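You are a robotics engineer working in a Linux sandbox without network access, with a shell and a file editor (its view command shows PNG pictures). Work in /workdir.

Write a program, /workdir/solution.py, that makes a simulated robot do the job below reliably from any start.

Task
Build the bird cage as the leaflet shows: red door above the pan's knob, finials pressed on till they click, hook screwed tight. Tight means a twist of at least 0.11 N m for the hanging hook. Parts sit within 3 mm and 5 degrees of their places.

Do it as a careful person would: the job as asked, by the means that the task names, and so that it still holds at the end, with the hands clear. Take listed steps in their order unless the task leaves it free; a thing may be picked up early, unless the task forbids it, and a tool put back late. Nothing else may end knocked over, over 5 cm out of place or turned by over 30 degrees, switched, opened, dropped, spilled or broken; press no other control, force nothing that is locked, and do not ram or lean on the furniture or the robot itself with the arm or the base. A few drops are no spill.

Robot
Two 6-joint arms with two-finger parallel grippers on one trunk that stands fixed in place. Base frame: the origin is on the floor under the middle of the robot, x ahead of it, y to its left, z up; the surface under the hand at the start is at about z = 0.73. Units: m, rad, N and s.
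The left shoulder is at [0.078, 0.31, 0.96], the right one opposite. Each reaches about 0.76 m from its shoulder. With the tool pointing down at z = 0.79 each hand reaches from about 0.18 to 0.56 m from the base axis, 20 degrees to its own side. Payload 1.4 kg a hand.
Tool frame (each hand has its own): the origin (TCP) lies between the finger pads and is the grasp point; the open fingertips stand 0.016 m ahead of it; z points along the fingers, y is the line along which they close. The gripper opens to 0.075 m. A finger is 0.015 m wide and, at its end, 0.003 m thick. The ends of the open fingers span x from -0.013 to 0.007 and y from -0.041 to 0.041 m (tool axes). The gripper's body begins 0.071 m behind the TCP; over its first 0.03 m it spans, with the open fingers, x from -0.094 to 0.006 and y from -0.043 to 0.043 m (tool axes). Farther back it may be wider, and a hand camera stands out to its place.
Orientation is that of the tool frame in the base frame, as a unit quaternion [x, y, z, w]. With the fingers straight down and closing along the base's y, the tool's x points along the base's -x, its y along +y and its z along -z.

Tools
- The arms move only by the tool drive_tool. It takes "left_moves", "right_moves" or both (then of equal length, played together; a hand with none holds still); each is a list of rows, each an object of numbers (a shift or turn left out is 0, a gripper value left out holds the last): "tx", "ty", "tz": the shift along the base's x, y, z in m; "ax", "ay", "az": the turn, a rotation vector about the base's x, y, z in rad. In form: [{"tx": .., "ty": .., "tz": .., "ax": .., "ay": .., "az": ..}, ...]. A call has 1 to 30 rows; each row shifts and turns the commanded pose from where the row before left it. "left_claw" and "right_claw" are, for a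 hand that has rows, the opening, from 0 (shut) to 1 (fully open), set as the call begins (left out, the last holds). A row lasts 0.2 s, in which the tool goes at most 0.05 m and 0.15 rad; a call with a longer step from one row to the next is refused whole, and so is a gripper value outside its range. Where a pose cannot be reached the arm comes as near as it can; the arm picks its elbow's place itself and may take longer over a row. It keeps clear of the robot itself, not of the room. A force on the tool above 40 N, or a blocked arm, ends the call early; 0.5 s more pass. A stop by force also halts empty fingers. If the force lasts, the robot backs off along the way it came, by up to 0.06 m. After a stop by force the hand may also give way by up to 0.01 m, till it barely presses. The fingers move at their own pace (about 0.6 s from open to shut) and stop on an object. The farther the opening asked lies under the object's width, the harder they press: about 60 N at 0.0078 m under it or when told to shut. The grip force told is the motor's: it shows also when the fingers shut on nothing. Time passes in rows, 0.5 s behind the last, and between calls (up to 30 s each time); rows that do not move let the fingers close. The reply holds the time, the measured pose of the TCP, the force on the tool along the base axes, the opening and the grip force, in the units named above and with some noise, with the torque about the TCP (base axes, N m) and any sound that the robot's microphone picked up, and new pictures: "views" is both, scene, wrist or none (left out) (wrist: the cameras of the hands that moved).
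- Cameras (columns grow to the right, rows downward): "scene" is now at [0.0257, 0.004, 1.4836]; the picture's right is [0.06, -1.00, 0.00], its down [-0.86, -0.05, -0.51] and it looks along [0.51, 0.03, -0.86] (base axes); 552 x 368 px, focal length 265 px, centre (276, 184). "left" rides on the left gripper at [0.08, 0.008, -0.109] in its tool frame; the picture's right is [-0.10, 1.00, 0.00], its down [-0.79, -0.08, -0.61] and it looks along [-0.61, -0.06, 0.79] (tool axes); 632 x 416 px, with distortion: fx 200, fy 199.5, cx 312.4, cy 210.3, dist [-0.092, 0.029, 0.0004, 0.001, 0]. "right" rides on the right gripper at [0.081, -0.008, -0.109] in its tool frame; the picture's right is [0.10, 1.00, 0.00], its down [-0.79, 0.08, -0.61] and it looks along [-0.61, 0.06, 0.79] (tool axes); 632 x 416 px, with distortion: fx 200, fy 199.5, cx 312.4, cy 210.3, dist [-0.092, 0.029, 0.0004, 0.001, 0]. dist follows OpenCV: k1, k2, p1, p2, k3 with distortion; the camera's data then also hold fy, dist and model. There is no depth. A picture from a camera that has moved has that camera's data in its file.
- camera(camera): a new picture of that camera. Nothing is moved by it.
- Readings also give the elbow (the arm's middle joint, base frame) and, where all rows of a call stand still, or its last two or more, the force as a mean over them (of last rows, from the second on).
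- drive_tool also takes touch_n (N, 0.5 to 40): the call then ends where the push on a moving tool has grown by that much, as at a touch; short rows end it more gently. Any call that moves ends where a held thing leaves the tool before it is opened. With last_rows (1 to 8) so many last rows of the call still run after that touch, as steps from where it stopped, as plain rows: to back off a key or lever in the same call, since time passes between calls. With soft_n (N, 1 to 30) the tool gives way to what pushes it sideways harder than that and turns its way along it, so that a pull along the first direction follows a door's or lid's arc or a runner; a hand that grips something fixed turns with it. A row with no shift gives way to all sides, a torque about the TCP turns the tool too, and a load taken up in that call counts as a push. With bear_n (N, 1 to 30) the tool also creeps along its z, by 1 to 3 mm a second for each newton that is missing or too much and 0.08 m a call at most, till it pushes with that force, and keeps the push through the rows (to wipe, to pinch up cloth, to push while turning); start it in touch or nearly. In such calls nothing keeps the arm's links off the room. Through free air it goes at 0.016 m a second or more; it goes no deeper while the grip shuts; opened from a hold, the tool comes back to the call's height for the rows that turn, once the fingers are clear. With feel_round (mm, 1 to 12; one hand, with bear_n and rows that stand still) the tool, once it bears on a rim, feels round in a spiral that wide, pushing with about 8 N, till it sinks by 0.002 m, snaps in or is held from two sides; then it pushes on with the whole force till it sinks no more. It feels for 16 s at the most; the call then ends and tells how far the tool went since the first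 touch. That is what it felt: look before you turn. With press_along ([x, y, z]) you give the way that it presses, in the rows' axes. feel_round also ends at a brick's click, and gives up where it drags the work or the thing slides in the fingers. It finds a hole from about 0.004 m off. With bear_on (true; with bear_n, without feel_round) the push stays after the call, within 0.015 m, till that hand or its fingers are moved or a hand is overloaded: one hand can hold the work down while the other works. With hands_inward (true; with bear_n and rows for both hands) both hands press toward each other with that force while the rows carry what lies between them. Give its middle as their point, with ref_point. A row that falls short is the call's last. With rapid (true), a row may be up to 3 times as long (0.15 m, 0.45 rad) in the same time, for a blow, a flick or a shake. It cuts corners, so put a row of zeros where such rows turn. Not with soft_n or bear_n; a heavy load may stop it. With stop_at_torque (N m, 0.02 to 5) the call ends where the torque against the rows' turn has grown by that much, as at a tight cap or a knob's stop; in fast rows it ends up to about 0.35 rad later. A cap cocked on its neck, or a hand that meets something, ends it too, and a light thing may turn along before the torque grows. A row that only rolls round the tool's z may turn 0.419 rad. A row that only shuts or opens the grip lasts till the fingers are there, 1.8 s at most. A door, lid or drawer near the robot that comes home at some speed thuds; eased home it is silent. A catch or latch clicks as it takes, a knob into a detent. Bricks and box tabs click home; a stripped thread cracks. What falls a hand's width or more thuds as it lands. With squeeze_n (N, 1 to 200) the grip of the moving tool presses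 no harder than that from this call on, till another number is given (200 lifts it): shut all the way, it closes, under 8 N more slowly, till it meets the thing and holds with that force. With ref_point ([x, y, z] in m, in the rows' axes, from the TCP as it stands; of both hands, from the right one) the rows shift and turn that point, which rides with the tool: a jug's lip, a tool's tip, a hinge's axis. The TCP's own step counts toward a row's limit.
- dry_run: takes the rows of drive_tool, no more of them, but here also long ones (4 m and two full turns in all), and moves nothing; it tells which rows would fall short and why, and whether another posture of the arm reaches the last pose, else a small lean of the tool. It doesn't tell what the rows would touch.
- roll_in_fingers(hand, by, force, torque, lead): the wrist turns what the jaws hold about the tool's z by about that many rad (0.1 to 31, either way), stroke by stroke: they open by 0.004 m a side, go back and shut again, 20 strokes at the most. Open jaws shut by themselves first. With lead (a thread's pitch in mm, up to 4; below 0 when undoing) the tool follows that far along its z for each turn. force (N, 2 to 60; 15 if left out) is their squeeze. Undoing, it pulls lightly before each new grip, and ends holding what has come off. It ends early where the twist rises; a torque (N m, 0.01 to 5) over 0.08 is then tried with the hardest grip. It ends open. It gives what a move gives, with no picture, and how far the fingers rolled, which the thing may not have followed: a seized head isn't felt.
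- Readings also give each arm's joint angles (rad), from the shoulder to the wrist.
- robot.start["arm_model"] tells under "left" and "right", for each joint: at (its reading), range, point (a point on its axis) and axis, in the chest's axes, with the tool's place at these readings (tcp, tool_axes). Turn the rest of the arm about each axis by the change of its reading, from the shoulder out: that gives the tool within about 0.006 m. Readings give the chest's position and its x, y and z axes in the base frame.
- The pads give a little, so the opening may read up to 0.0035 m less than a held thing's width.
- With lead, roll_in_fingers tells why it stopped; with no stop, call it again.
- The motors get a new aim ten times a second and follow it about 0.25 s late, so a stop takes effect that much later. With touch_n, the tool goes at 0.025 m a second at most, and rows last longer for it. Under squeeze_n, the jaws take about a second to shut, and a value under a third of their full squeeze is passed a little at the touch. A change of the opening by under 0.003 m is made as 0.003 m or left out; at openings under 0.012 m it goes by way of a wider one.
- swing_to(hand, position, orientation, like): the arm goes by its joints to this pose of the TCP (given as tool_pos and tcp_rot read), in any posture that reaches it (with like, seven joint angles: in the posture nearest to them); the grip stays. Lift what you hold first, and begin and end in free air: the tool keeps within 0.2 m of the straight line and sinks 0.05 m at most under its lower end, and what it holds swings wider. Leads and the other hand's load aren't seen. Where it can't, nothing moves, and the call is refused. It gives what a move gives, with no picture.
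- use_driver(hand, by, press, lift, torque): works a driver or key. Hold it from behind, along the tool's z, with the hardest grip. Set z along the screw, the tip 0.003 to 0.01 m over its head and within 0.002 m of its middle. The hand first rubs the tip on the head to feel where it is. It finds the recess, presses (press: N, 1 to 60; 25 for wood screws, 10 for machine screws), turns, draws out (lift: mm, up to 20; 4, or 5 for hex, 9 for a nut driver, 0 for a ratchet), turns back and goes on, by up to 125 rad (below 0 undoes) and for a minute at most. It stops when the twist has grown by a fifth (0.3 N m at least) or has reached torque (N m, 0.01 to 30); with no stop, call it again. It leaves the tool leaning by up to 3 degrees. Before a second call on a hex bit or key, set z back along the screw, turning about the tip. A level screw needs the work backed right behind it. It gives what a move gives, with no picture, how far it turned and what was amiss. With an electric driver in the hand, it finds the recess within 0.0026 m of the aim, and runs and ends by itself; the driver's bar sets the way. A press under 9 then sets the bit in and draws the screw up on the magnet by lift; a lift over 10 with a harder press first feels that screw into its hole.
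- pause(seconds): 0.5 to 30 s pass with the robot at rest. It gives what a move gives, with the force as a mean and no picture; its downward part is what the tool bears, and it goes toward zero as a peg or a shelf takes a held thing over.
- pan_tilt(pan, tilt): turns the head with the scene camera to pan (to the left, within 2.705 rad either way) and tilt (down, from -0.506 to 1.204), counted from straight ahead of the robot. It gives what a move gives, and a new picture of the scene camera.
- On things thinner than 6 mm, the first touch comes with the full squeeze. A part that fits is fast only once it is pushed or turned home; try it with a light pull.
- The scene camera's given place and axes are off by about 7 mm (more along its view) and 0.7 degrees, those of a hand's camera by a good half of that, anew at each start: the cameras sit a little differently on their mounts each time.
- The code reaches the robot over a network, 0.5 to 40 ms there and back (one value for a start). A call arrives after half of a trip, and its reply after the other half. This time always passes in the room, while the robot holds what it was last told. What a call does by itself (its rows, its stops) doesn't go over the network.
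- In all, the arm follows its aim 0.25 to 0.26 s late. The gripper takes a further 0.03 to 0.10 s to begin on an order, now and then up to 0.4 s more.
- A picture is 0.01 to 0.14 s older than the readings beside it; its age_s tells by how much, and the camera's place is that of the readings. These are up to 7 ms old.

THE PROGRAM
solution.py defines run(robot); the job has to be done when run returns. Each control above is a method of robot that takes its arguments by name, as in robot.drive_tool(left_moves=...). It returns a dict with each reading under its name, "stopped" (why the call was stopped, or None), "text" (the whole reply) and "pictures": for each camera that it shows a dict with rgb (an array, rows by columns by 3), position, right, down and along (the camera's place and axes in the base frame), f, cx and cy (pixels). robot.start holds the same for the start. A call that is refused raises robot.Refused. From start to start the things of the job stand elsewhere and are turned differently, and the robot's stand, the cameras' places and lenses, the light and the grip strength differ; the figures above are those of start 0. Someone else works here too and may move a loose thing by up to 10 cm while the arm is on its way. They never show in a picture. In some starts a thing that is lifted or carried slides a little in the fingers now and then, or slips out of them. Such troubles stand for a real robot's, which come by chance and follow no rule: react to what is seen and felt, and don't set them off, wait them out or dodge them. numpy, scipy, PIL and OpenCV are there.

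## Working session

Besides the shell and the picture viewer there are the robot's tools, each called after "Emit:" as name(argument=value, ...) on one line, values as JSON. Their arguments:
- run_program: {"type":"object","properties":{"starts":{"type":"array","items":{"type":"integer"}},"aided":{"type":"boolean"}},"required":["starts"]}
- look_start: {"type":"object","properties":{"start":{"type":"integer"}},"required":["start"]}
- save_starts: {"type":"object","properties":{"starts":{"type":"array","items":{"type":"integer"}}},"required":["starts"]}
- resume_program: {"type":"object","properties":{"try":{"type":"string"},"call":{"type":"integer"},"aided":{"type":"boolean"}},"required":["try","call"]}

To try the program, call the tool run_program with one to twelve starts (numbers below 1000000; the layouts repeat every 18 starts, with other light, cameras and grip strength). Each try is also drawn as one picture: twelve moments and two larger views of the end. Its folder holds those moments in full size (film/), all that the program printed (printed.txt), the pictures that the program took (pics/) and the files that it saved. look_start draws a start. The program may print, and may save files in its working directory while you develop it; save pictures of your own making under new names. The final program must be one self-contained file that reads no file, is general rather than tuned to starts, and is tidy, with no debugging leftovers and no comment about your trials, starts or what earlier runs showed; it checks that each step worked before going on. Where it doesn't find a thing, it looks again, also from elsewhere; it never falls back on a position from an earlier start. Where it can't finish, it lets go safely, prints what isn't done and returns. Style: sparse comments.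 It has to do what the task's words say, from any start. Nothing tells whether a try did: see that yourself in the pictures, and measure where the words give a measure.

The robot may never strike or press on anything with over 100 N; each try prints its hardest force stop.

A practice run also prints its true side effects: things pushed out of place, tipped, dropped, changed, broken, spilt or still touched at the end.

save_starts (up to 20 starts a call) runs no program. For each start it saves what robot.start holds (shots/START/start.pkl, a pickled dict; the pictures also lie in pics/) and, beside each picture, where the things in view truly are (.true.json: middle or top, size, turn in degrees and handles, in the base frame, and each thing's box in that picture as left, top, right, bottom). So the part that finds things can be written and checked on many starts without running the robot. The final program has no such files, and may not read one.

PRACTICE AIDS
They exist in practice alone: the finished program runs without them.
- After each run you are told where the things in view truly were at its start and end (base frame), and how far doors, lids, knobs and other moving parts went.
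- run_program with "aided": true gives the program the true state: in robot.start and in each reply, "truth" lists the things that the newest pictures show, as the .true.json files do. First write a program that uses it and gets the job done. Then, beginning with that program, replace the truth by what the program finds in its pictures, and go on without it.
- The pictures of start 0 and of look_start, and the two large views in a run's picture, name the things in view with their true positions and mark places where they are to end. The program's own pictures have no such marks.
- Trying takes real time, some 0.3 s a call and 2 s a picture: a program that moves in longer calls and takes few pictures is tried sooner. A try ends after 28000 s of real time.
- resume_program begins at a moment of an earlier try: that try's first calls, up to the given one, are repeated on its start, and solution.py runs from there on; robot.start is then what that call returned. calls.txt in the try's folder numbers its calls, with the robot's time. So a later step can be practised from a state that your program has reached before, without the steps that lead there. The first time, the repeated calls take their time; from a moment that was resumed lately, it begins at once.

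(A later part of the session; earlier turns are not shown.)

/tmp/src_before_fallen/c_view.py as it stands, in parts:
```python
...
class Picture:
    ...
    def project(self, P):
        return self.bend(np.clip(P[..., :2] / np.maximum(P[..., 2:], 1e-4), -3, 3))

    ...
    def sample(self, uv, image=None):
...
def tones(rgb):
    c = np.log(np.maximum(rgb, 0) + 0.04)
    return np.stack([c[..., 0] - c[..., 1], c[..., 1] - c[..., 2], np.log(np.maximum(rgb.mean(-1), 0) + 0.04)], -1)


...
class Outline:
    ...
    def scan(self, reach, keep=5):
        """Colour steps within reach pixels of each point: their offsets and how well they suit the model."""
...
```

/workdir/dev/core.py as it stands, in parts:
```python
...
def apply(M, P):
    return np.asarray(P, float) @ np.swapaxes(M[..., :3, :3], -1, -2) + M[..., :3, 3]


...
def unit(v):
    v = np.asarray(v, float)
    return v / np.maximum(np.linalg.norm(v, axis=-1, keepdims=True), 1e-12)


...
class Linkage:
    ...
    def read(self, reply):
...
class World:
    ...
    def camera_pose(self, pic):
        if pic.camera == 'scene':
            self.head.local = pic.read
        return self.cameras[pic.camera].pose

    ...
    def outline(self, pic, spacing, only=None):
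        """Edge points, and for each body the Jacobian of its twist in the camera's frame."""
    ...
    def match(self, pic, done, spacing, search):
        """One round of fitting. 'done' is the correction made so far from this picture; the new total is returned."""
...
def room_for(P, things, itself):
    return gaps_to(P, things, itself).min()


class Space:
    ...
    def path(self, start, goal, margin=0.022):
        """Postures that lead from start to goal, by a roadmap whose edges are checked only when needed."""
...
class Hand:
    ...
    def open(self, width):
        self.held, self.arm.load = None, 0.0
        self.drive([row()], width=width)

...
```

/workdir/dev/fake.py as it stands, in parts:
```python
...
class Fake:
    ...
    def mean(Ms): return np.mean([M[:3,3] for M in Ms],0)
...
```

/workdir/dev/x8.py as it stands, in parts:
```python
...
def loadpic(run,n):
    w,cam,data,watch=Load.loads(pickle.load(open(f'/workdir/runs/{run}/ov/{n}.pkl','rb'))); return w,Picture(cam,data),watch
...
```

```bash
cd /workdir && sed -n '/^class Picture/,/^def tones/p' src/c_view.py; cat > dev/x43.py <<'E'
import sys; sys.path.insert(0,'/workdir/dev')
from x8 import *
def probe(w,pic,thing):
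    before, axis = thing.local, (inv(w.camera_pose(pic)) @ thing.pose)[:3, 2]
    drops, votes = np.arange(-3, 32, 1.5), []
    for drop in drops:
        thing.local = before @ at(0, 0, -drop)
        o = w.outline(pic, 1.5, [thing])
        if len(o.uv) < 100: thing.local = before; return None
        o.scan(4)
        agree, ends = o.agree(np.zeros(len(o.uv))), np.abs(unit(o.gain[:, :3]) @ axis) > 0.3
        votes.append((agree - 0.5).sum() + 2 * (agree[ends] - 0.3).sum())
    thing.local=before
    M=inv(w.camera_pose(pic))@thing.pose
    eye=inv(M)[:3,3]; k=np.abs(eye[:2]).argmax(); 
    prof=[]
    for z in np.arange(169,138,-3):
        P=np.zeros((2,3)); P[:,k]=10.7*np.sign(eye[k]); P[:,1-k]=(-7,7); P[:,2]=z
        t=tones(pic.sample(pic.project(apply(M,P*MM)))); prof.append(t[:,0].mean())
    return drops[np.argmax(votes)],max(votes)-max(votes[:5]),np.array(prof)
for run in sys.argv[1].split():
    T=open(f'/workdir/runs/{run}/trace.txt').read()
    for n in map(int,re.findall(r'\[(\d+)\] see \w+ .* post:',T)):
        w,pic,watch=loadpic(run,n); t=[t for t in watch if t.kind is POST][0]
        if not t.in_hand or t.parent.side!=pic.camera: continue
        w.match(pic,np.zeros(len(w.cov)),6,True)
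        r=probe(w,pic,t)
        if r: print(run,n,'%5.1f %5.1f'%r[:2],' '.join('%3.0f'%(100*x) for x in r[2]),'free' if room_for(apply(t.pose,t.kind.points),w.things,t)>0 else '',flush=True)
E
export OMP_NUM_THREADS=1; A=$(ls -d runs/029_* | xargs -n1 basename | tr '\n' ' '); B=$(ls -d runs/026_* runs/032_* | xargs -n1 basename | tr '\n' ' '); (timeout 550 python3 dev/x43.py "$A" > /tmp/a.txt 2>&1 & timeout 550 python3 dev/x43.py "$B" > /tmp/b.txt 2>&1; wait); cat /tmp/a.txt /tmp/b.txt | wc -l;  cat /tmp/a.txt /tmp/b.txt | awk '$4>3 || $6<20 || $7<25' | head -70
```

```text
class Picture:
    def __init__(self, camera, data):
        self.camera = camera
        self.f = np.array([data['f'], data.get('fy', data['f'])], float)
        self.c = np.array([data['cx'], data['cy']]) - 0.5
        self.dist = np.asarray(data.get('dist', np.zeros(5)), float)
        axes = np.c_[data['right'], data['down'], data['along']]
        self.read = pose(Rotation.from_matrix(axes).as_matrix(), data['position'])
        rgb = data['rgb'].astype(np.float32)
        self.size = np.array(rgb.shape[1::-1])
        self.rgb = rgb / self.table_grey(rgb)

    @staticmethod
    def table_grey(rgb):
        px = cv2.blur(rgb, (5, 5))[::4, ::4].reshape(-1, 3) + 1
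        tone = np.log(px[:, :2] / px[:, 1:])
        lit = (px.mean(1) > 60) & (px.max(1) < 235)
        centre = np.zeros(2)
        for reach in (0.25, 0.12, 0.08):
            grey = lit & (np.abs(tone - centre).max(1) < reach)
            if grey.sum() < 50:
                return np.full(3, 110, np.float32)
            centre = np.median(tone[grey], 0)
        return (np.exp([centre[0], 0, -centre[1]]) * np.median(px[grey, 1])).astype(np.float32)

    def bend(self, xy):
        k1, k2, p1, p2, k3 = self.dist
        x, y = xy[..., 0], xy[..., 1]
        r2 = x * x + y * y
        g = 1 + r2 * (k1 + r2 * (k2 + r2 * k3))
        return np.stack([x * g + 2 * p1 * x * y + p2 * (r2 + 2 * x * x),
                         y * g + p1 * (r2 + 2 * y * y) + 2 * p2 * x * y], -1) * self.f + self.c

    def project(self, P):
        return self.bend(np.clip(P[..., :2] / np.maximum(P[..., 2:], 1e-4), -3, 3))

    def inside(self, uv, margin=2):
        return ((uv >= margin) & (uv <= self.size - 1 - margin)).all(-1)

    def sample(self, uv, image=None):
        image = self.rgb if image is None else image
        flat = uv.reshape(-1, 2).astype(np.float32)
        n = len(flat)
        grid = np.zeros((n // 1024 + 1, 1024, 2), np.float32)
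        grid.reshape(-1, 2)[:n] = flat
        out = cv2.remap(image, grid, None, cv2.INTER_LINEAR, borderMode=cv2.BORDER_REPLICATE)
        return out.reshape((-1,) + image.shape[2:])[:n].reshape(uv.shape[:-1] + image.shape[2:])


def tones(rgb):
608
029_start84 243   0.0   0.0  18  18  17  32  28  38  33  39  40  47  53 free
029_start84 245   0.0   0.0   8  15  13  21  29  28  29  29  30  37  43 free
029_start84 250   0.0   0.0  14  17  17  27  32  33  30  33  29  45  52 
029_start84 252   0.0   0.0  12  14  18  24  28  26  37  34  37  47  55 
029_start85 192   0.0   0.0  13  58  22  52  53  55  74  54  55  81  85 
029_start85 208   0.0   0.0  25  17  43  34  28  37  44  44  35  74  56 free
029_start85 218   0.0   0.0  49  17  27  35  35  64  33  29  52  60  41 
029_start85 220   0.0   0.0  25  38  16  46  22  35  55  27  21  40  59 
029_start85 239   0.0   0.0   3   0  23  39  35  42  46  30  16  52  72 free
029_start86 173   0.0   0.0  13  15  18  25  35  32  39  35  42  45  49 free
029_start86 184   0.0   0.0  23  19  15  27  27  38  44  53  57  61  58 
029_start88 197   0.0   0.0  24  15  44  47  57  57  62  53  55  52  50 free
029_start88 204   1.5   0.0  11  19  68  49  61  59  49  57  56  55  52 
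029_start88 230  16.5  11.1  32  37  42  53  53  69  63  57  52  54  52 
029_start89 300   0.0   0.0  26  19  19  17  32  33  25  22  51  57  79 free
029_start91 175  10.5  32.5   4   3   3   3  68  67  63  71  62  61  57 free
029_start91 177  13.5  50.9  -1  -1  -1  -1  -1  55  59  54  54  52  51 free
029_start91 201  19.5  23.8   4   4   6   8   5   5  14  30  29  35  52 free
029_start91 203  19.5  31.7  -1  -1  -1  -0  -1  -1   4  39  41  45  49 free
029_start91 205  19.5  29.8  -1  -1  -1  -1  -1  -1   1  30  38  50  55 free
029_start91 210  19.5   7.4  -1  -1  -1  -1  -1  -1   2  37  46  49  55 
029_start91 212  18.0  15.4  -0  -1  -1  -0  -0  -0   1  38  52  44  57 
029_start91 214  19.5  16.9  -1  -0  -1  -1  -0  -1   1  34  39  42  55 
029_start91 217  18.0  27.8  -1  -2  -1  -2  -1  -1   2  35  33  46  56 free
029_start91 222  -3.0   0.0  -1  -2  -1  -1  -0  -0   1  50  46  52  62 
029_start91 224  16.5  12.6  -1  -1  -1  -1  -1  -1   2  37  45  48  55 
029_start91 226  16.5  11.7  -1  -1  -1  -1  -1  -1   4  33  44  48  59 
029_start91 229  16.5  21.8  -1  -1  -1  -1  -1  -1   8  54  55  51  51 free
029_start91 234   4.5   3.4  -1  -1  -1  -0  -1  -0   4  46  46  51  55 
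029_start91 236  16.5  16.1  -1  -1  -1  -1  -0   0   5  33  45  53  61 
029_start91 238  16.5  12.9  -1  -1  -1  -1  -0  -0   4  38  45  55  57 
029_start91 241  16.5  26.5  -0  -0  -0  -0  -0  -0   9  54  55  51  54 free
029_start91 246   4.5   4.8  -1  -1  -1  -1  -1  -1   6  36  50  56  66 
029_start91 248  16.5  15.8  -1  -1  -1  -1  -0  -0   6  32  40  49  70 
029_start91 250  16.5  12.7  -2  -1  -1  -0  -1  -1   7  37  53  57  62 
029_start91 253  16.5  19.2  -1  -1  -1  -1  -1  -1   7  22  42  53  56 free
029_start91 258  16.5   6.6   0   1   2   1   1   2  17  38  51  58  67 free
029_start91 261  16.5  17.1   1   2   3   2   2   2  12  37  38  51  66 free
029_start91 268  16.5  20.3   6   8   6   7   6   5  17  35  40  42  55 free
029_start91 272  18.0  26.8   8   6   6   5   5   4  40  38  38  41  56 free
029_start91 276  19.5  28.0   6   9   7   7   6   6  36  29  42  41  54 free
029_start91 280  21.0  25.5   7   5   6   6   6   5  30  21  40  44  49 free
029_start91 284  21.0  23.6   4   6   7   5   6   5  26  28  34  35  55 free
029_start91 288  22.5  22.7   6   7   8   5   6   5  21  30  29  44  47 free
029_start91 296  21.0  22.6   5   4   5   8   6   6  17  34  33  42  51 free
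029_start91 300  24.0  11.3   5   4   5   5   5   5  21  27  31  40  52 free
029_start91 304  22.5  24.0   5   5   6   6   5   7  15  24  24  36  52 free
029_start91 308  22.5  19.6   4   5   5   5   4   2   6  30  21  38  43 free
029_start91 312  22.5  30.2   5   5   4   4   5   4   5  26  30  37  37 free
029_start91 316  24.0  21.2   4   4   4   4   5   5   4  26  30  26  40 free
029_start91 324  22.5  28.3   4   4   4   4   5   5   5  27  27  25  32 free
029_start91 328  24.0  17.8   5   4   5   4   4   3   3  19  23  26  31 free
029_start91 332  25.5   3.0   6   6   5   5   5   6   4  14  28  36  32 
029_start91 336  30.0   2.8   5   4   5   5   5   4   4   5   4   6  30 free
029_start91 340   6.0   8.8   4   4   4   4   3   4   4   4   3   3  26 free
029_start91 344  31.5  21.0   3   4   3   3   3   3   2   2   3   2  38 free
029_start91 352  31.5  29.1  -5  -5   1  -0   4   9   9   4   1  -1  24 free
029_start92 211   0.0   0.0  19  25  17  35  35  29  41  48  45  55  58 free
029_start92 213   0.0   0.0  16  16  29  36  31  41  28  28  36  54  46 free
029_start92 218   0.0   0.0  12  20  18   8  13  23  25  43  39  57  54 
029_start92 220   0.0   0.0   6  10  11  11   8  15  37  40  44  62  62 
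029_start92 239   0.0   0.0   7  18  26  32  39  53  49  44  52  51  65 free
029_start93 201   0.0   0.0  25  19  21  26  24  25  35  46  46  62  61 free
029_start94 199  22.5  58.2   3   4   2   0   5   3  -6  31  54  51  46 free
029_start95 220   0.0   0.0  27  16  28  42  41  43  46  44  52  46  58 free
029_start95 270   0.0   0.0  13  20  21  40  42  38  44  43  41  48  48 free
026_start73 207   0.0   0.0  15  16  19   9  15  18  29  24  29  28  43 free
026_start73 209   0.0   0.0   8  17  13  18  25  46  34  54  50  62  60 free
026_start74 236   0.0   0.0  13  11  22  14   4  26  47  34  25  26  48 free
026_start74 238   0.0   0.0  22  17  12  15  37  32  38  45  53  54  51 free
```

```bash
cd /workdir && grep "032_start98 26[0-9]" /tmp/b.txt; cat /tmp/a.txt /tmp/b.txt | awk '$4>2 && $1!="029_start91"'; grep -h "expect post\|seated post" runs/02[69]*/trace.txt | grep seated | awk '{print $(NF-1), substr($NF,1,4)}' | sort -k2 -n | head -12 | tr '\n' ';'; echo; for k in grate cup "short panel" perch "plain panel" "door panel" roof; do echo -n "$k: "; grep -h "seated $k" runs/02[69]*/trace.txt | awk '{print $(NF-1), substr($NF,1,4)}' | sort -k2 -n | head -6 | tr '\n' ';'; echo; done; for k in post grate cup "short panel" "plain panel" "door panel" roof; do echo -n "$k second-down: "; grep -h -B12 "seated $k" runs/02[69]*/trace.txt | grep "\] down" | awk -F'[][]' '{split($4,a," "); if (a[3]>3) printf "%s,%s,%s; ", a[1],a[2],a[3]}'; echo; done
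```

```text
032_start98 260   0.0   0.0  56  40  59  50  49  50  48  46  51  51  49 free
032_start98 262  25.5  22.3  60  56  53  56  55  57  48  53  50  52  52 free
032_start98 264   0.0   0.0  51  47  53  49  52  50  49  50  47  50  48 free
032_start98 266   1.5   0.0  50  51  49  52  54  47  48  51  47  48  50 free
029_start88 230  16.5  11.1  32  37  42  53  53  69  63  57  52  54  52 
029_start94 199  22.5  58.2   3   4   2   0   5   3  -6  31  54  51  46 free
026_start77 515   4.5   5.1   2   1  53  46  56  57  58  61  52  60  46 free
026_start77 520   4.5   6.1   2   2  63  58  54  60  62  56  61  61  60 free
026_start77 523  12.0  11.9   2  -0  64  53  46  67  68  54  58  60  59 free
026_start77 528   4.5   7.5   2   1  54  51  57  60  63  58  60  64  58 
026_start77 530   4.5   7.7   1   1  49  58  65  58  58  59  59  59  56 
026_start77 532   4.5  14.6   1   1  55  49  57  57  64  59  62  60  58 
026_start78 275  16.5   4.8  54  55  43  51  60  60  57  56  58  65  61 
026_start79 202  22.5  53.6  49  68  63  57  63  57  50  52  51  59  57 free
026_start79 204  22.5  22.4  66  49  57  55  60  57  53  49  52  52  49 free
026_start79 209   9.0  21.4  53  65  59  59  55  60  54  54  52  56  54 
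026_start79 211  21.0  41.4  55  62  59  64  56  57  51  49  52  55  51 
026_start79 213  21.0  41.7  56  66  58  58  52  65  62  62  53  51  48 
026_start81 252  25.5   4.3  21  28  25  34  40  37  38  48  47  43  50 
026_start81 254  30.0   7.8  23  26  36  28  55  46  48  39  44  45  49 
026_start82 256  15.0   6.2  37  48  50  45  44  48  49  48  53  52  51 
026_start82 281  27.0   4.6  54  53  51  54  52  54  50  49  49  51  50 
026_start83 271  25.5   6.5  56  57  61  54  51  51  53  50  50  52  51 free
026_start83 273   4.5   6.6  60  61  58  57  53  52  53  52  56  53  53 free
026_start83 280   4.5   8.7  60  59  60  52  59  55  54  53  52  52  54 
026_start83 282  18.0  16.0  54  63  55  55  59  59  55  54  49  51  51 
032_start98 262  25.5  22.3  60  56  53  56  55  57  48  53  50  52  52 free
151 0.67;146 0.70;134 0.72;127 0.75;128 0.75;129 0.75;118 0.76;118 0.77;121 0.78;131 0.78;147 0.79;140 0.80;
grate: 599 0.50;401 0.53;946 0.53;531 0.55;820 0.57;912 0.57;
cup: 44 0.44;33 0.51;35 0.58;42 0.58;35 0.60;29 0.64;
short panel: 164 0.34;161 0.39;144 0.40;144 0.40;153 0.42;123 0.43;
perch: 36 0.43;34 0.46;36 0.47;31 0.48;60 0.49;37 0.50;
plain panel: 152 0.58;160 0.61;185 0.65;175 0.67;93 0.70;145 0.71;
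door panel: 88 0.54;132 0.55;123 0.56;139 0.56;140 0.56;156 0.58;
roof: 312 0.87;346 0.87;270 0.89;309 0.90;249 0.92;258 0.93;
post second-down: -1.7,0.2,6.8; -1.7,-0.1,7.9; -2.4,-0.2,3.3; -2.,-0.5,3.3; -3.8,0.2,4.2; -3.8,0.3,4.2; 
grate second-down: 
cup second-down: -1.4,-1.9,5.1; -1.4,-1.9,5.1; -1.1,2.,4.4; -1.1,2.1,4.4; 0.6,2.6,4.3; 0.9,3.1,4.3; -1.9,1.,4.3; -2.,1.,4.2; 1.5,2.8,4.4; 1.5,2.9,4.4; 3.,1.,4.3; 3.1,1.,4.3; 0.4,-0.1,5.2; 0.8,0.2,5.2; 1.6,1.1,4.5; 1.6,1.1,4.6; 1.8,0.3,5.2; 1.9,0.4,5.2; 2.1,0.7,5.2; 2.1,0.8,5.1; 0.7,0.2,4.3; 0.7,0.2,4.2; 
short panel second-down: 
plain panel second-down: 0.4,-1.,30.9; -0.4,-1.1,4.1; 
door panel second-down: 
roof second-down: 
```

```bash
cd /workdir && ls src dev && grep -n "follow_lengthwise" -n src/*.py && sed -n '/def follow_lengthwise/,/^    def [a-z_]*(self/p' src/e_world.py
```

```text
dev:
__pycache__
a25.sh
ad.sh
alldry.py
armfit.py
ba0.py
ba1.py
ba2.py
ba3.pkl
bashow.py
build.py
cfg.txt
core.py
core_old.py
crops.py
dims.py
drops.py
dry.py
edges.py
ex.py
exp.py
f25.sh
fake.py
feas.py
feas2.py
final.py
final_031.py
final_out.py
finger0.py
finger1.py
fit_small.py
fric.py
fric2.py
harness.py
kin0.py
leaf.py
models0.py
mont.py
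ortho.py
ortho2.py
ov.py
pick.py
pics.py
raw.py
show.py
slides.py
stiff.py
sub.py
t.py
t.sh
te.py
tf.py
tp.py
why.py
wrapper.py
x1.py
x10.py
x11.py
x12.py
x13.py
x14.py
x15.py
x16.py
x17.py
x18.py
x19.py
x2.py
x20.py
x21.py
x22.py
x23.py
x24.py
x25.py
x26.py
x27.py
x28.py
x29.py
x3.py
x30.py
x31.py
x32.py
x33.py
x34.py
x35.py
x4.py
x40.py
x41.py
x42.py
x43.py
x5.py
x6.py
x7.py
x8.py
x9.py

src:
a_geo.py
b_parts.py
c_view.py
d_arm.py
e_world.py
f_find.py
g_plan.py
h_hand.py
i_grip.py
j_work.py
k_job.py
src/e_world.py:271:                      or thing.kind is POST and self.follow_lengthwise(pic, thing)):
src/e_world.py:297:    def follow_lengthwise(self, pic, thing):
    def follow_lengthwise(self, pic, thing):
        """A post that has sunk along its length shows it only at its ends, so these count for more."""
        before, axis = thing.local, (inv(self.camera_pose(pic)) @ thing.pose)[:3, 2]
        drops, votes = np.arange(-3, 32, 1.5), []
        for drop in drops:
            thing.local = before @ at(0, 0, -drop)
            o = self.outline(pic, 1.5, [thing])
            if len(o.uv) < 100:
                thing.local = before
                return False
            o.scan(4)
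            agree, ends = o.agree(np.zeros(len(o.uv))), np.abs(unit(o.gain[:, :3]) @ axis) > 0.3
            votes.append((agree - 0.5).sum() + 2 * (agree[ends] - 0.3).sum())
        slid = max(votes) > max(votes[:5]) + 10
        if slid: log('lengthwise', pic.camera, drops[np.argmax(votes)], max(votes) - max(votes[:5]))
        thing.local = before @ at(0, 0, -drops[np.argmax(votes)] * slid)
        self.shake(thing, slid * spread(1, 1, 3, 0.7, 0.7, 0))
        return slid
```

```bash
cd /workdir && cat dev/x43.py && grep -n "def release" -A45 src/k_job.py src/j_work.py | head -90
```

```text
import sys; sys.path.insert(0,'/workdir/dev')
from x8 import *
def probe(w,pic,thing):
    before, axis = thing.local, (inv(w.camera_pose(pic)) @ thing.pose)[:3, 2]
    drops, votes = np.arange(-3, 32, 1.5), []
    for drop in drops:
        thing.local = before @ at(0, 0, -drop)
        o = w.outline(pic, 1.5, [thing])
        if len(o.uv) < 100: thing.local = before; return None
        o.scan(4)
        agree, ends = o.agree(np.zeros(len(o.uv))), np.abs(unit(o.gain[:, :3]) @ axis) > 0.3
        votes.append((agree - 0.5).sum() + 2 * (agree[ends] - 0.3).sum())
    thing.local=before
    M=inv(w.camera_pose(pic))@thing.pose
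    eye=inv(M)[:3,3]; k=np.abs(eye[:2]).argmax(); 
    prof=[]
    for z in np.arange(169,138,-3):
        P=np.zeros((2,3)); P[:,k]=10.7*np.sign(eye[k]); P[:,1-k]=(-7,7); P[:,2]=z
        t=tones(pic.sample(pic.project(apply(M,P*MM)))); prof.append(t[:,0].mean())
    return drops[np.argmax(votes)],max(votes)-max(votes[:5]),np.array(prof)
for run in sys.argv[1].split():
    T=open(f'/workdir/runs/{run}/trace.txt').read()
    for n in map(int,re.findall(r'\[(\d+)\] see \w+ .* post:',T)):
        w,pic,watch=loadpic(run,n); t=[t for t in watch if t.kind is POST][0]
        if not t.in_hand or t.parent.side!=pic.camera: continue
        w.match(pic,np.zeros(len(w.cov)),6,True)
        r=probe(w,pic,t)
        if r: print(run,n,'%5.1f %5.1f'%r[:2],' '.join('%3.0f'%(100*x) for x in r[2]),'free' if room_for(apply(t.pose,t.kind.points),w.things,t)>0 else '',flush=True)
src/k_job.py:403:    def release(self, thing, choice, seat):
src/k_job.py-404-        """Lets go of a part, which settles into its seat, and checks that it has."""
src/k_job.py-405-        base = self.one(BASE)
src/k_job.py-406-        self.let_go(thing, choice, base)
src/k_job.py-407-        self.world.put(thing, base, seat, spread(1, 1, 1, 0.7, 0.7, 1))
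src/k_job.py-408-        self.look(choice.hand, thing)
src/k_job.py-409-        log('seated', thing.kind.name, mmdeg(self.off_seat(thing, seat)), thing.points, thing.fit)
src/k_job.py-410-        if thing.kind is not FINIAL:
src/k_job.py-411-            self.expect(thing, 0.25)
src/k_job.py-412-            if not self.sits(thing, seat):
src/k_job.py-413-                raise Trouble(f'the {thing.kind.name} does not sit right')
src/k_job.py-414-
src/k_job.py-415-    def sits(self, thing, seat):
src/k_job.py-416-        offs = np.abs([self.off_seat(thing, seat @ turn) for turn in thing.kind.symmetries()])
src/k_job.py-417-        return (offs < spread(5, 5, 4, 5, 5, 8)).all(1).any()
src/k_job.py-418-
src/k_job.py-419-    def fit_perch(self, thing, seat):
src/k_job.py-420-        """A perch is lowered past the top rails at an angle, then turned square over its cradles."""
src/k_job.py-421-        base = self.one(BASE)
src/k_job.py-422-        ways = [[shift(0, 0, h) @ seat for h in (0, 0.018)] + [at(0, 0, z, yaw) for z in (156, 185, 230)] for yaw in (-20, 20)]
src/k_job.py-423-        choice = self.fetch(thing, [([X @ turn for X in way], [base.pose @ X @ turn for X in way]) for way in ways for turn in PERCH.symmetries()])
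src/k_job.py-424-        hand, way = choice.hand, choice.seat
src/k_job.py-425-
src/k_job.py-426-        def tool(X):
src/k_job.py-427-            return base.pose @ X @ inv(thing.local)
src/k_job.py-428-
src/k_job.py-429-        hand.travel(tool(way[4]))
src/k_job.py-430-        hand.look(thing, base)
src/k_job.py-431-        for _ in range(3):
src/k_job.py-432-            for X in (shift(0, 0, 0.012) @ way[3], way[2], way[1]):
src/k_job.py-433-                hand.line(tool(X), step=0.005, touch_n=5)
src/k_job.py-434-                hand.look(thing, base)
src/k_job.py-435-                log('perch', mmdeg(self.off_seat(thing, X)))
src/k_job.py-436-            hand.line(tool(way[0]), step=0.004, force=-0.7 * UP)
src/k_job.py-437-            hand.look(thing, base)
src/k_job.py-438-            off = self.off_seat(thing, way[0])
src/k_job.py-439-            log('down', mmdeg(off))
src/k_job.py-440-            if off[2] + 0.08 * abs(off[4]) < 0.004:
src/k_job.py-441-                return self.release(thing, choice, way[0])
src/k_job.py-442-            hand.line(*map(tool, way[1:]), step=0.005)
src/k_job.py-443-        raise Trouble('the perch does not drop into its cradles')
src/k_job.py-444-
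src/k_job.py-445-    # ---- the hook
src/k_job.py-446-
src/k_job.py-447-    def fit_hook(self, thing, seat):
src/k_job.py-448-        if thing.parent is not self.one(ROOF):
```

```bash
cd /workdir && sed -n 225,320p src/e_world.py && grep -n "def tones" -A8 src/*.py && sed -n 330,418p src/k_job.py
```

```text
        o.agreement = o.agree(A @ z)
        return gain @ z, o

    def see(self, pic, watch=()):
        """Updates all poses from a picture. Watched things may have been knocked or may have slipped."""
        done, o = self.match(pic, np.zeros(len(self.cov)), 6, True)
        for thing in watch:
            done = self.follow(pic, thing, done)
        for _ in range(4):
            before = done
            done, o = self.match(pic, done, 3.5, False)
            if o is None or np.abs((o.gain * (o.H @ (done - before))[o.slot]).sum(1)).max() < 2:
                break
        for node in self.nodes:
            node.points, node.fit = 0, 0.0
        if o is None:
            return
        eye = np.eye(len(o.information))
        self.cov -= o.state_gain @ (eye - np.linalg.inv(eye + o.information)) @ o.state_gain.T
        self.cov = (self.cov + self.cov.T) / 2
        for node in o.nodes:
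            own = np.array([other is node for other in o.nodes])[o.slot]
            node.points, node.fit = own.sum(), o.agreement[own].mean()

    def try_out(self, pic, thing, root):
        """Which of a thing's edge points are found where it is, and which at the best place within a spread; the step to there."""
        o = self.outline(pic, 4, [t for t in self.things if t.rides_on(thing)])
        if len(o.uv) < 25:
            return np.zeros(1), np.zeros(1), np.zeros(6)
        A = o.gain @ adjoint(inv(self.camera_pose(pic)) @ thing.pose) @ root
        o.scan(np.clip(3 * np.linalg.norm(A, axis=1).max(), 6, 40))
        z = o.search(A, 1500)
        return o.agree(0 * A[:, 0]), o.agree(A @ z), root @ z

    def follow(self, pic, thing, done):
        """Tests whether a thing sits markedly better a little way off, and if so moves it there."""
        if thing.in_hand:
            about, sd = pose(None, inv(thing.local)[:3, 3]), spread(2.5, 2.5, 3, 4, 4, 4)
        elif thing.parent.kind is BASE and thing.kind is not PAN:
            about, sd = EYE, spread(3, 3, 6, 2, 2, 3)
        else:
            about, sd = pose(thing.pose[:3, :3].T), spread(6, 6, 1, 0.7, 0.7, 4)
        still, moved, step = self.try_out(pic, thing, adjoint(about) * sd)
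        done = done.copy()
        loose = thing.in_hand and room_for(apply(thing.pose, thing.kind.points), self.things, thing) > 0
        if loose and (still.mean() < 0.8 and len(still) > 40 and self.follow_slide(pic, thing, moved)
                      or thing.kind is POST and self.follow_lengthwise(pic, thing)):
            done[thing.slots] = 0
        elif moved.mean() > still.mean() + 0.08 + 0.8 / np.sqrt(len(moved)):
            self.shake(thing, sd, about)
            thing.nudge(step)
            done[thing.slots] += step
        return done

    def follow_slide(self, pic, thing, nearby):
        """The same for a held thing that may have sunk and swung a long way between the pads."""
        before, down = thing.local, unit(thing.parent.pose[2, :3] * (-1, 0, -1))
        sd, found = spread(4, 0.7, 4, 0.7, 3.5, 0.7), []
        for drop, swing in product(range(0, 29, 7), range(-16, 17, 8)):
            thing.local = pose(ry(swing), drop * MM * down) @ before
            _, agree, step = self.try_out(pic, thing, adjoint(inv(before)) * sd)
            found.append(((agree - 0.5).sum() - 0.1 * (drop + abs(swing)), agree.mean(), thing.local @ twist(step)))
        votes, share, local = max(found, key=lambda f: f[0])
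        change = untwist(local @ inv(before))
        slid = (share > 0.65 and votes > (nearby - 0.5).sum() + 0.7 * np.sqrt(len(nearby))
                and (change[:3] @ down > 0.005 or abs(change[4]) > np.radians(5)))
        if slid: log('slide', thing.kind.name, pic.camera, len(nearby), '%.2f %.1f -> %.2f %.1f' % (nearby.mean(), (nearby - 0.5).sum(), share, votes), mmdeg(change))
        thing.local = local if slid else before
        if slid:
            self.shake(thing, sd, inv(local))
        return slid

    def follow_lengthwise(self, pic, thing):
        """A post that has sunk along its length shows it only at its ends, so these count for more."""
        before, axis = thing.local, (inv(self.camera_pose(pic)) @ thing.pose)[:3, 2]
        drops, votes = np.arange(-3, 32, 1.5), []
        for drop in drops:
            thing.local = before @ at(0, 0, -drop)
            o = self.outline(pic, 1.5, [thing])
            if len(o.uv) < 100:
                thing.local = before
                return False
            o.scan(4)
            agree, ends = o.agree(np.zeros(len(o.uv))), np.abs(unit(o.gain[:, :3]) @ axis) > 0.3
            votes.append((agree - 0.5).sum() + 2 * (agree[ends] - 0.3).sum())
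        slid = max(votes) > max(votes[:5]) + 10
        if slid: log('lengthwise', pic.camera, drops[np.argmax(votes)], max(votes) - max(votes[:5]))
        thing.local = before @ at(0, 0, -drops[np.argmax(votes)] * slid)
        self.shake(thing, slid * spread(1, 1, 3, 0.7, 0.7, 0))
        return slid
src/c_view.py:71:def tones(rgb):
src/c_view.py-72-    c = np.log(np.maximum(rgb, 0) + 0.04)
src/c_view.py-73-    return np.stack([c[..., 0] - c[..., 1], c[..., 1] - c[..., 2], np.log(np.maximum(rgb.mean(-1), 0) + 0.04)], -1)
src/c_view.py-74-
src/c_view.py-75-
src/c_view.py-76-def likeness(tone, stuff):
src/c_view.py-77-    """0 to 1: how well a colour suits a material."""
src/c_view.py-78-    t = COLOUR_TABLE[stuff]
src/c_view.py-79-    d2 = (((tone - t[..., :3]) / t[..., 3:]) ** 2).sum(-1)
            hand.line(tool(way.depth + 0.008), step=0.005)
        raise Trouble(f'the {thing.kind.name} does not go in')

    def call_onlooker(self, thing, choice):
        """A hand sees its own panel only edge-on, so the other hand's camera watches the grooves."""
        hand, onlooker, way = choice.hand, self.other(choice.hand), WAYS_IN[thing.kind]
        seat = self.one(BASE).pose @ choice.seat
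        poses = [seat @ way.pose(corner, h, 0, lean) for corner in way.corners[:2] for h, lean in ((0, 1), (-way.depth, 0))]
        postures = [q for q in hand.arm.reach(np.array(poses) @ inv(thing.local)) if joint_room(q) > 0]
        if self.view(onlooker, apply(seat, way.corners + (way.depth + 0.01) * UP), 0.21, 20, seat[:3, 1], postures):
            self.onlooker = onlooker
            onlooker.look(thing, self.one(BASE))

    def corners(self, thing, choice):
        """Corners of a part that it can be led in with, the easiest first."""
        way, hand, base = WAYS_IN[thing.kind], choice.hand, self.one(BASE)
        space, found = Space(self.world, hand.arm, choice.grips.opening, [thing], NO_POINTS), []
        for corner in way.corners:
            Q = hand.arm.reach(np.array([base.pose @ choice.seat @ way.pose(corner, h, 0, 1) @ inv(thing.local) for h in (0.01, -0.004)]))
            if joint_room(Q).min() > 0.03:
                found.append((min(joint_room(Q).min(), 0.2) + 20 * min(space.clearance(Q).min(), 0.008), corner))
        return [corner for _, corner in sorted(found, key=lambda f: -f[0])]

    def lean_in(self, thing, choice, corner):
        """Dips one corner of the part into the opening, slides it to the wall and sets the part upright."""
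        base, hand, way = self.one(BASE), choice.hand, WAYS_IN[thing.kind]

        def tool(*state):
            return base.pose @ choice.seat @ way.pose(corner, *state) @ inv(thing.local)

        def lean_on(down, sideways, *states):
            force = (base.pose @ choice.seat)[:3, :3] @ unit(np.sign(corner) * way.back) * sideways - down * UP
            hand.line(*(tool(*state) for state in states), step=0.003, force=force, point=apply(thing.local, corner * (corner[0] < 0.05, 1, 1)))

        def tell(tag):
            M = inv(choice.seat) @ inv(base.pose) @ thing.pose
            p = (apply(M, corner) - corner - way.depth * UP) * 1000 * (np.sign(corner) + UP)
            log('  ', tag, p, np.degrees(rotvec(M[:3, :3])), hand.force)

        hand.line(tool(way.above, 1, 1), step=0.008)
        self.look(hand, thing)
        tell('hover %s' % np.sign(corner[:2]))
        lean_on(0.5, 0, (0.002, 1, 1), (-way.dip, 1, 1))
        tell('dip')
        if way.lean.any():
            lean_on(0.9, 0.7, (-way.dip, 0, 1))
            tell('slid')
            lean_on(1.6, 0.3, *[(-way.dip - 0.004 * t, 0, 1 - t) for t in (1 / 3, 2 / 3, 1)])
            tell('up')
        lean_on(1, 0, (-way.dip - 0.004, 0, 0))
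        self.look(hand, thing)
        tell('seen')
        heights = apply(inv(base.pose @ choice.seat) @ thing.pose, way.corners)[:, 2] - way.depth
        if heights.max() < -0.002:
            return True
        # it has come down on the rim, which tells its height better than a picture does
        hand.doubt_grip(2)
        if heights.min() > 0:
            lowest = shift(*way.corners[heights.argmin()])
            self.world.tie(thing, base, shift(0, 0, -heights.min()) @ inv(base.pose) @ thing.pose, spread(99, 99, 1, 99, 99, 99), lowest)
        return False

    def press(self, hand):
        """Pushes a finial down harder and harder; True once it is heard to snap on."""
        self.rig.heard, T = '', hand.pose
        for push in range(8, 33, 4):
            hand.line(T, force=-push * UP)
            if snapped := re.search('heard:.*(snap|click)', self.rig.heard):
                break
        hand.line(T, force=0 * UP)
        log('  pressed', push, bool(snapped))
        return bool(snapped)

    def release(self, thing, choice, seat):
        """Lets go of a part, which settles into its seat, and checks that it has."""
        base = self.one(BASE)
        self.let_go(thing, choice, base)
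        self.world.put(thing, base, seat, spread(1, 1, 1, 0.7, 0.7, 1))
        self.look(choice.hand, thing)
        log('seated', thing.kind.name, mmdeg(self.off_seat(thing, seat)), thing.points, thing.fit)
        if thing.kind is not FINIAL:
            self.expect(thing, 0.25)
            if not self.sits(thing, seat):
                raise Trouble(f'the {thing.kind.name} does not sit right')

    def sits(self, thing, seat):
        offs = np.abs([self.off_seat(thing, seat @ turn) for turn in thing.kind.symmetries()])
        return (offs < spread(5, 5, 4, 5, 5, 8)).all(1).any()
```

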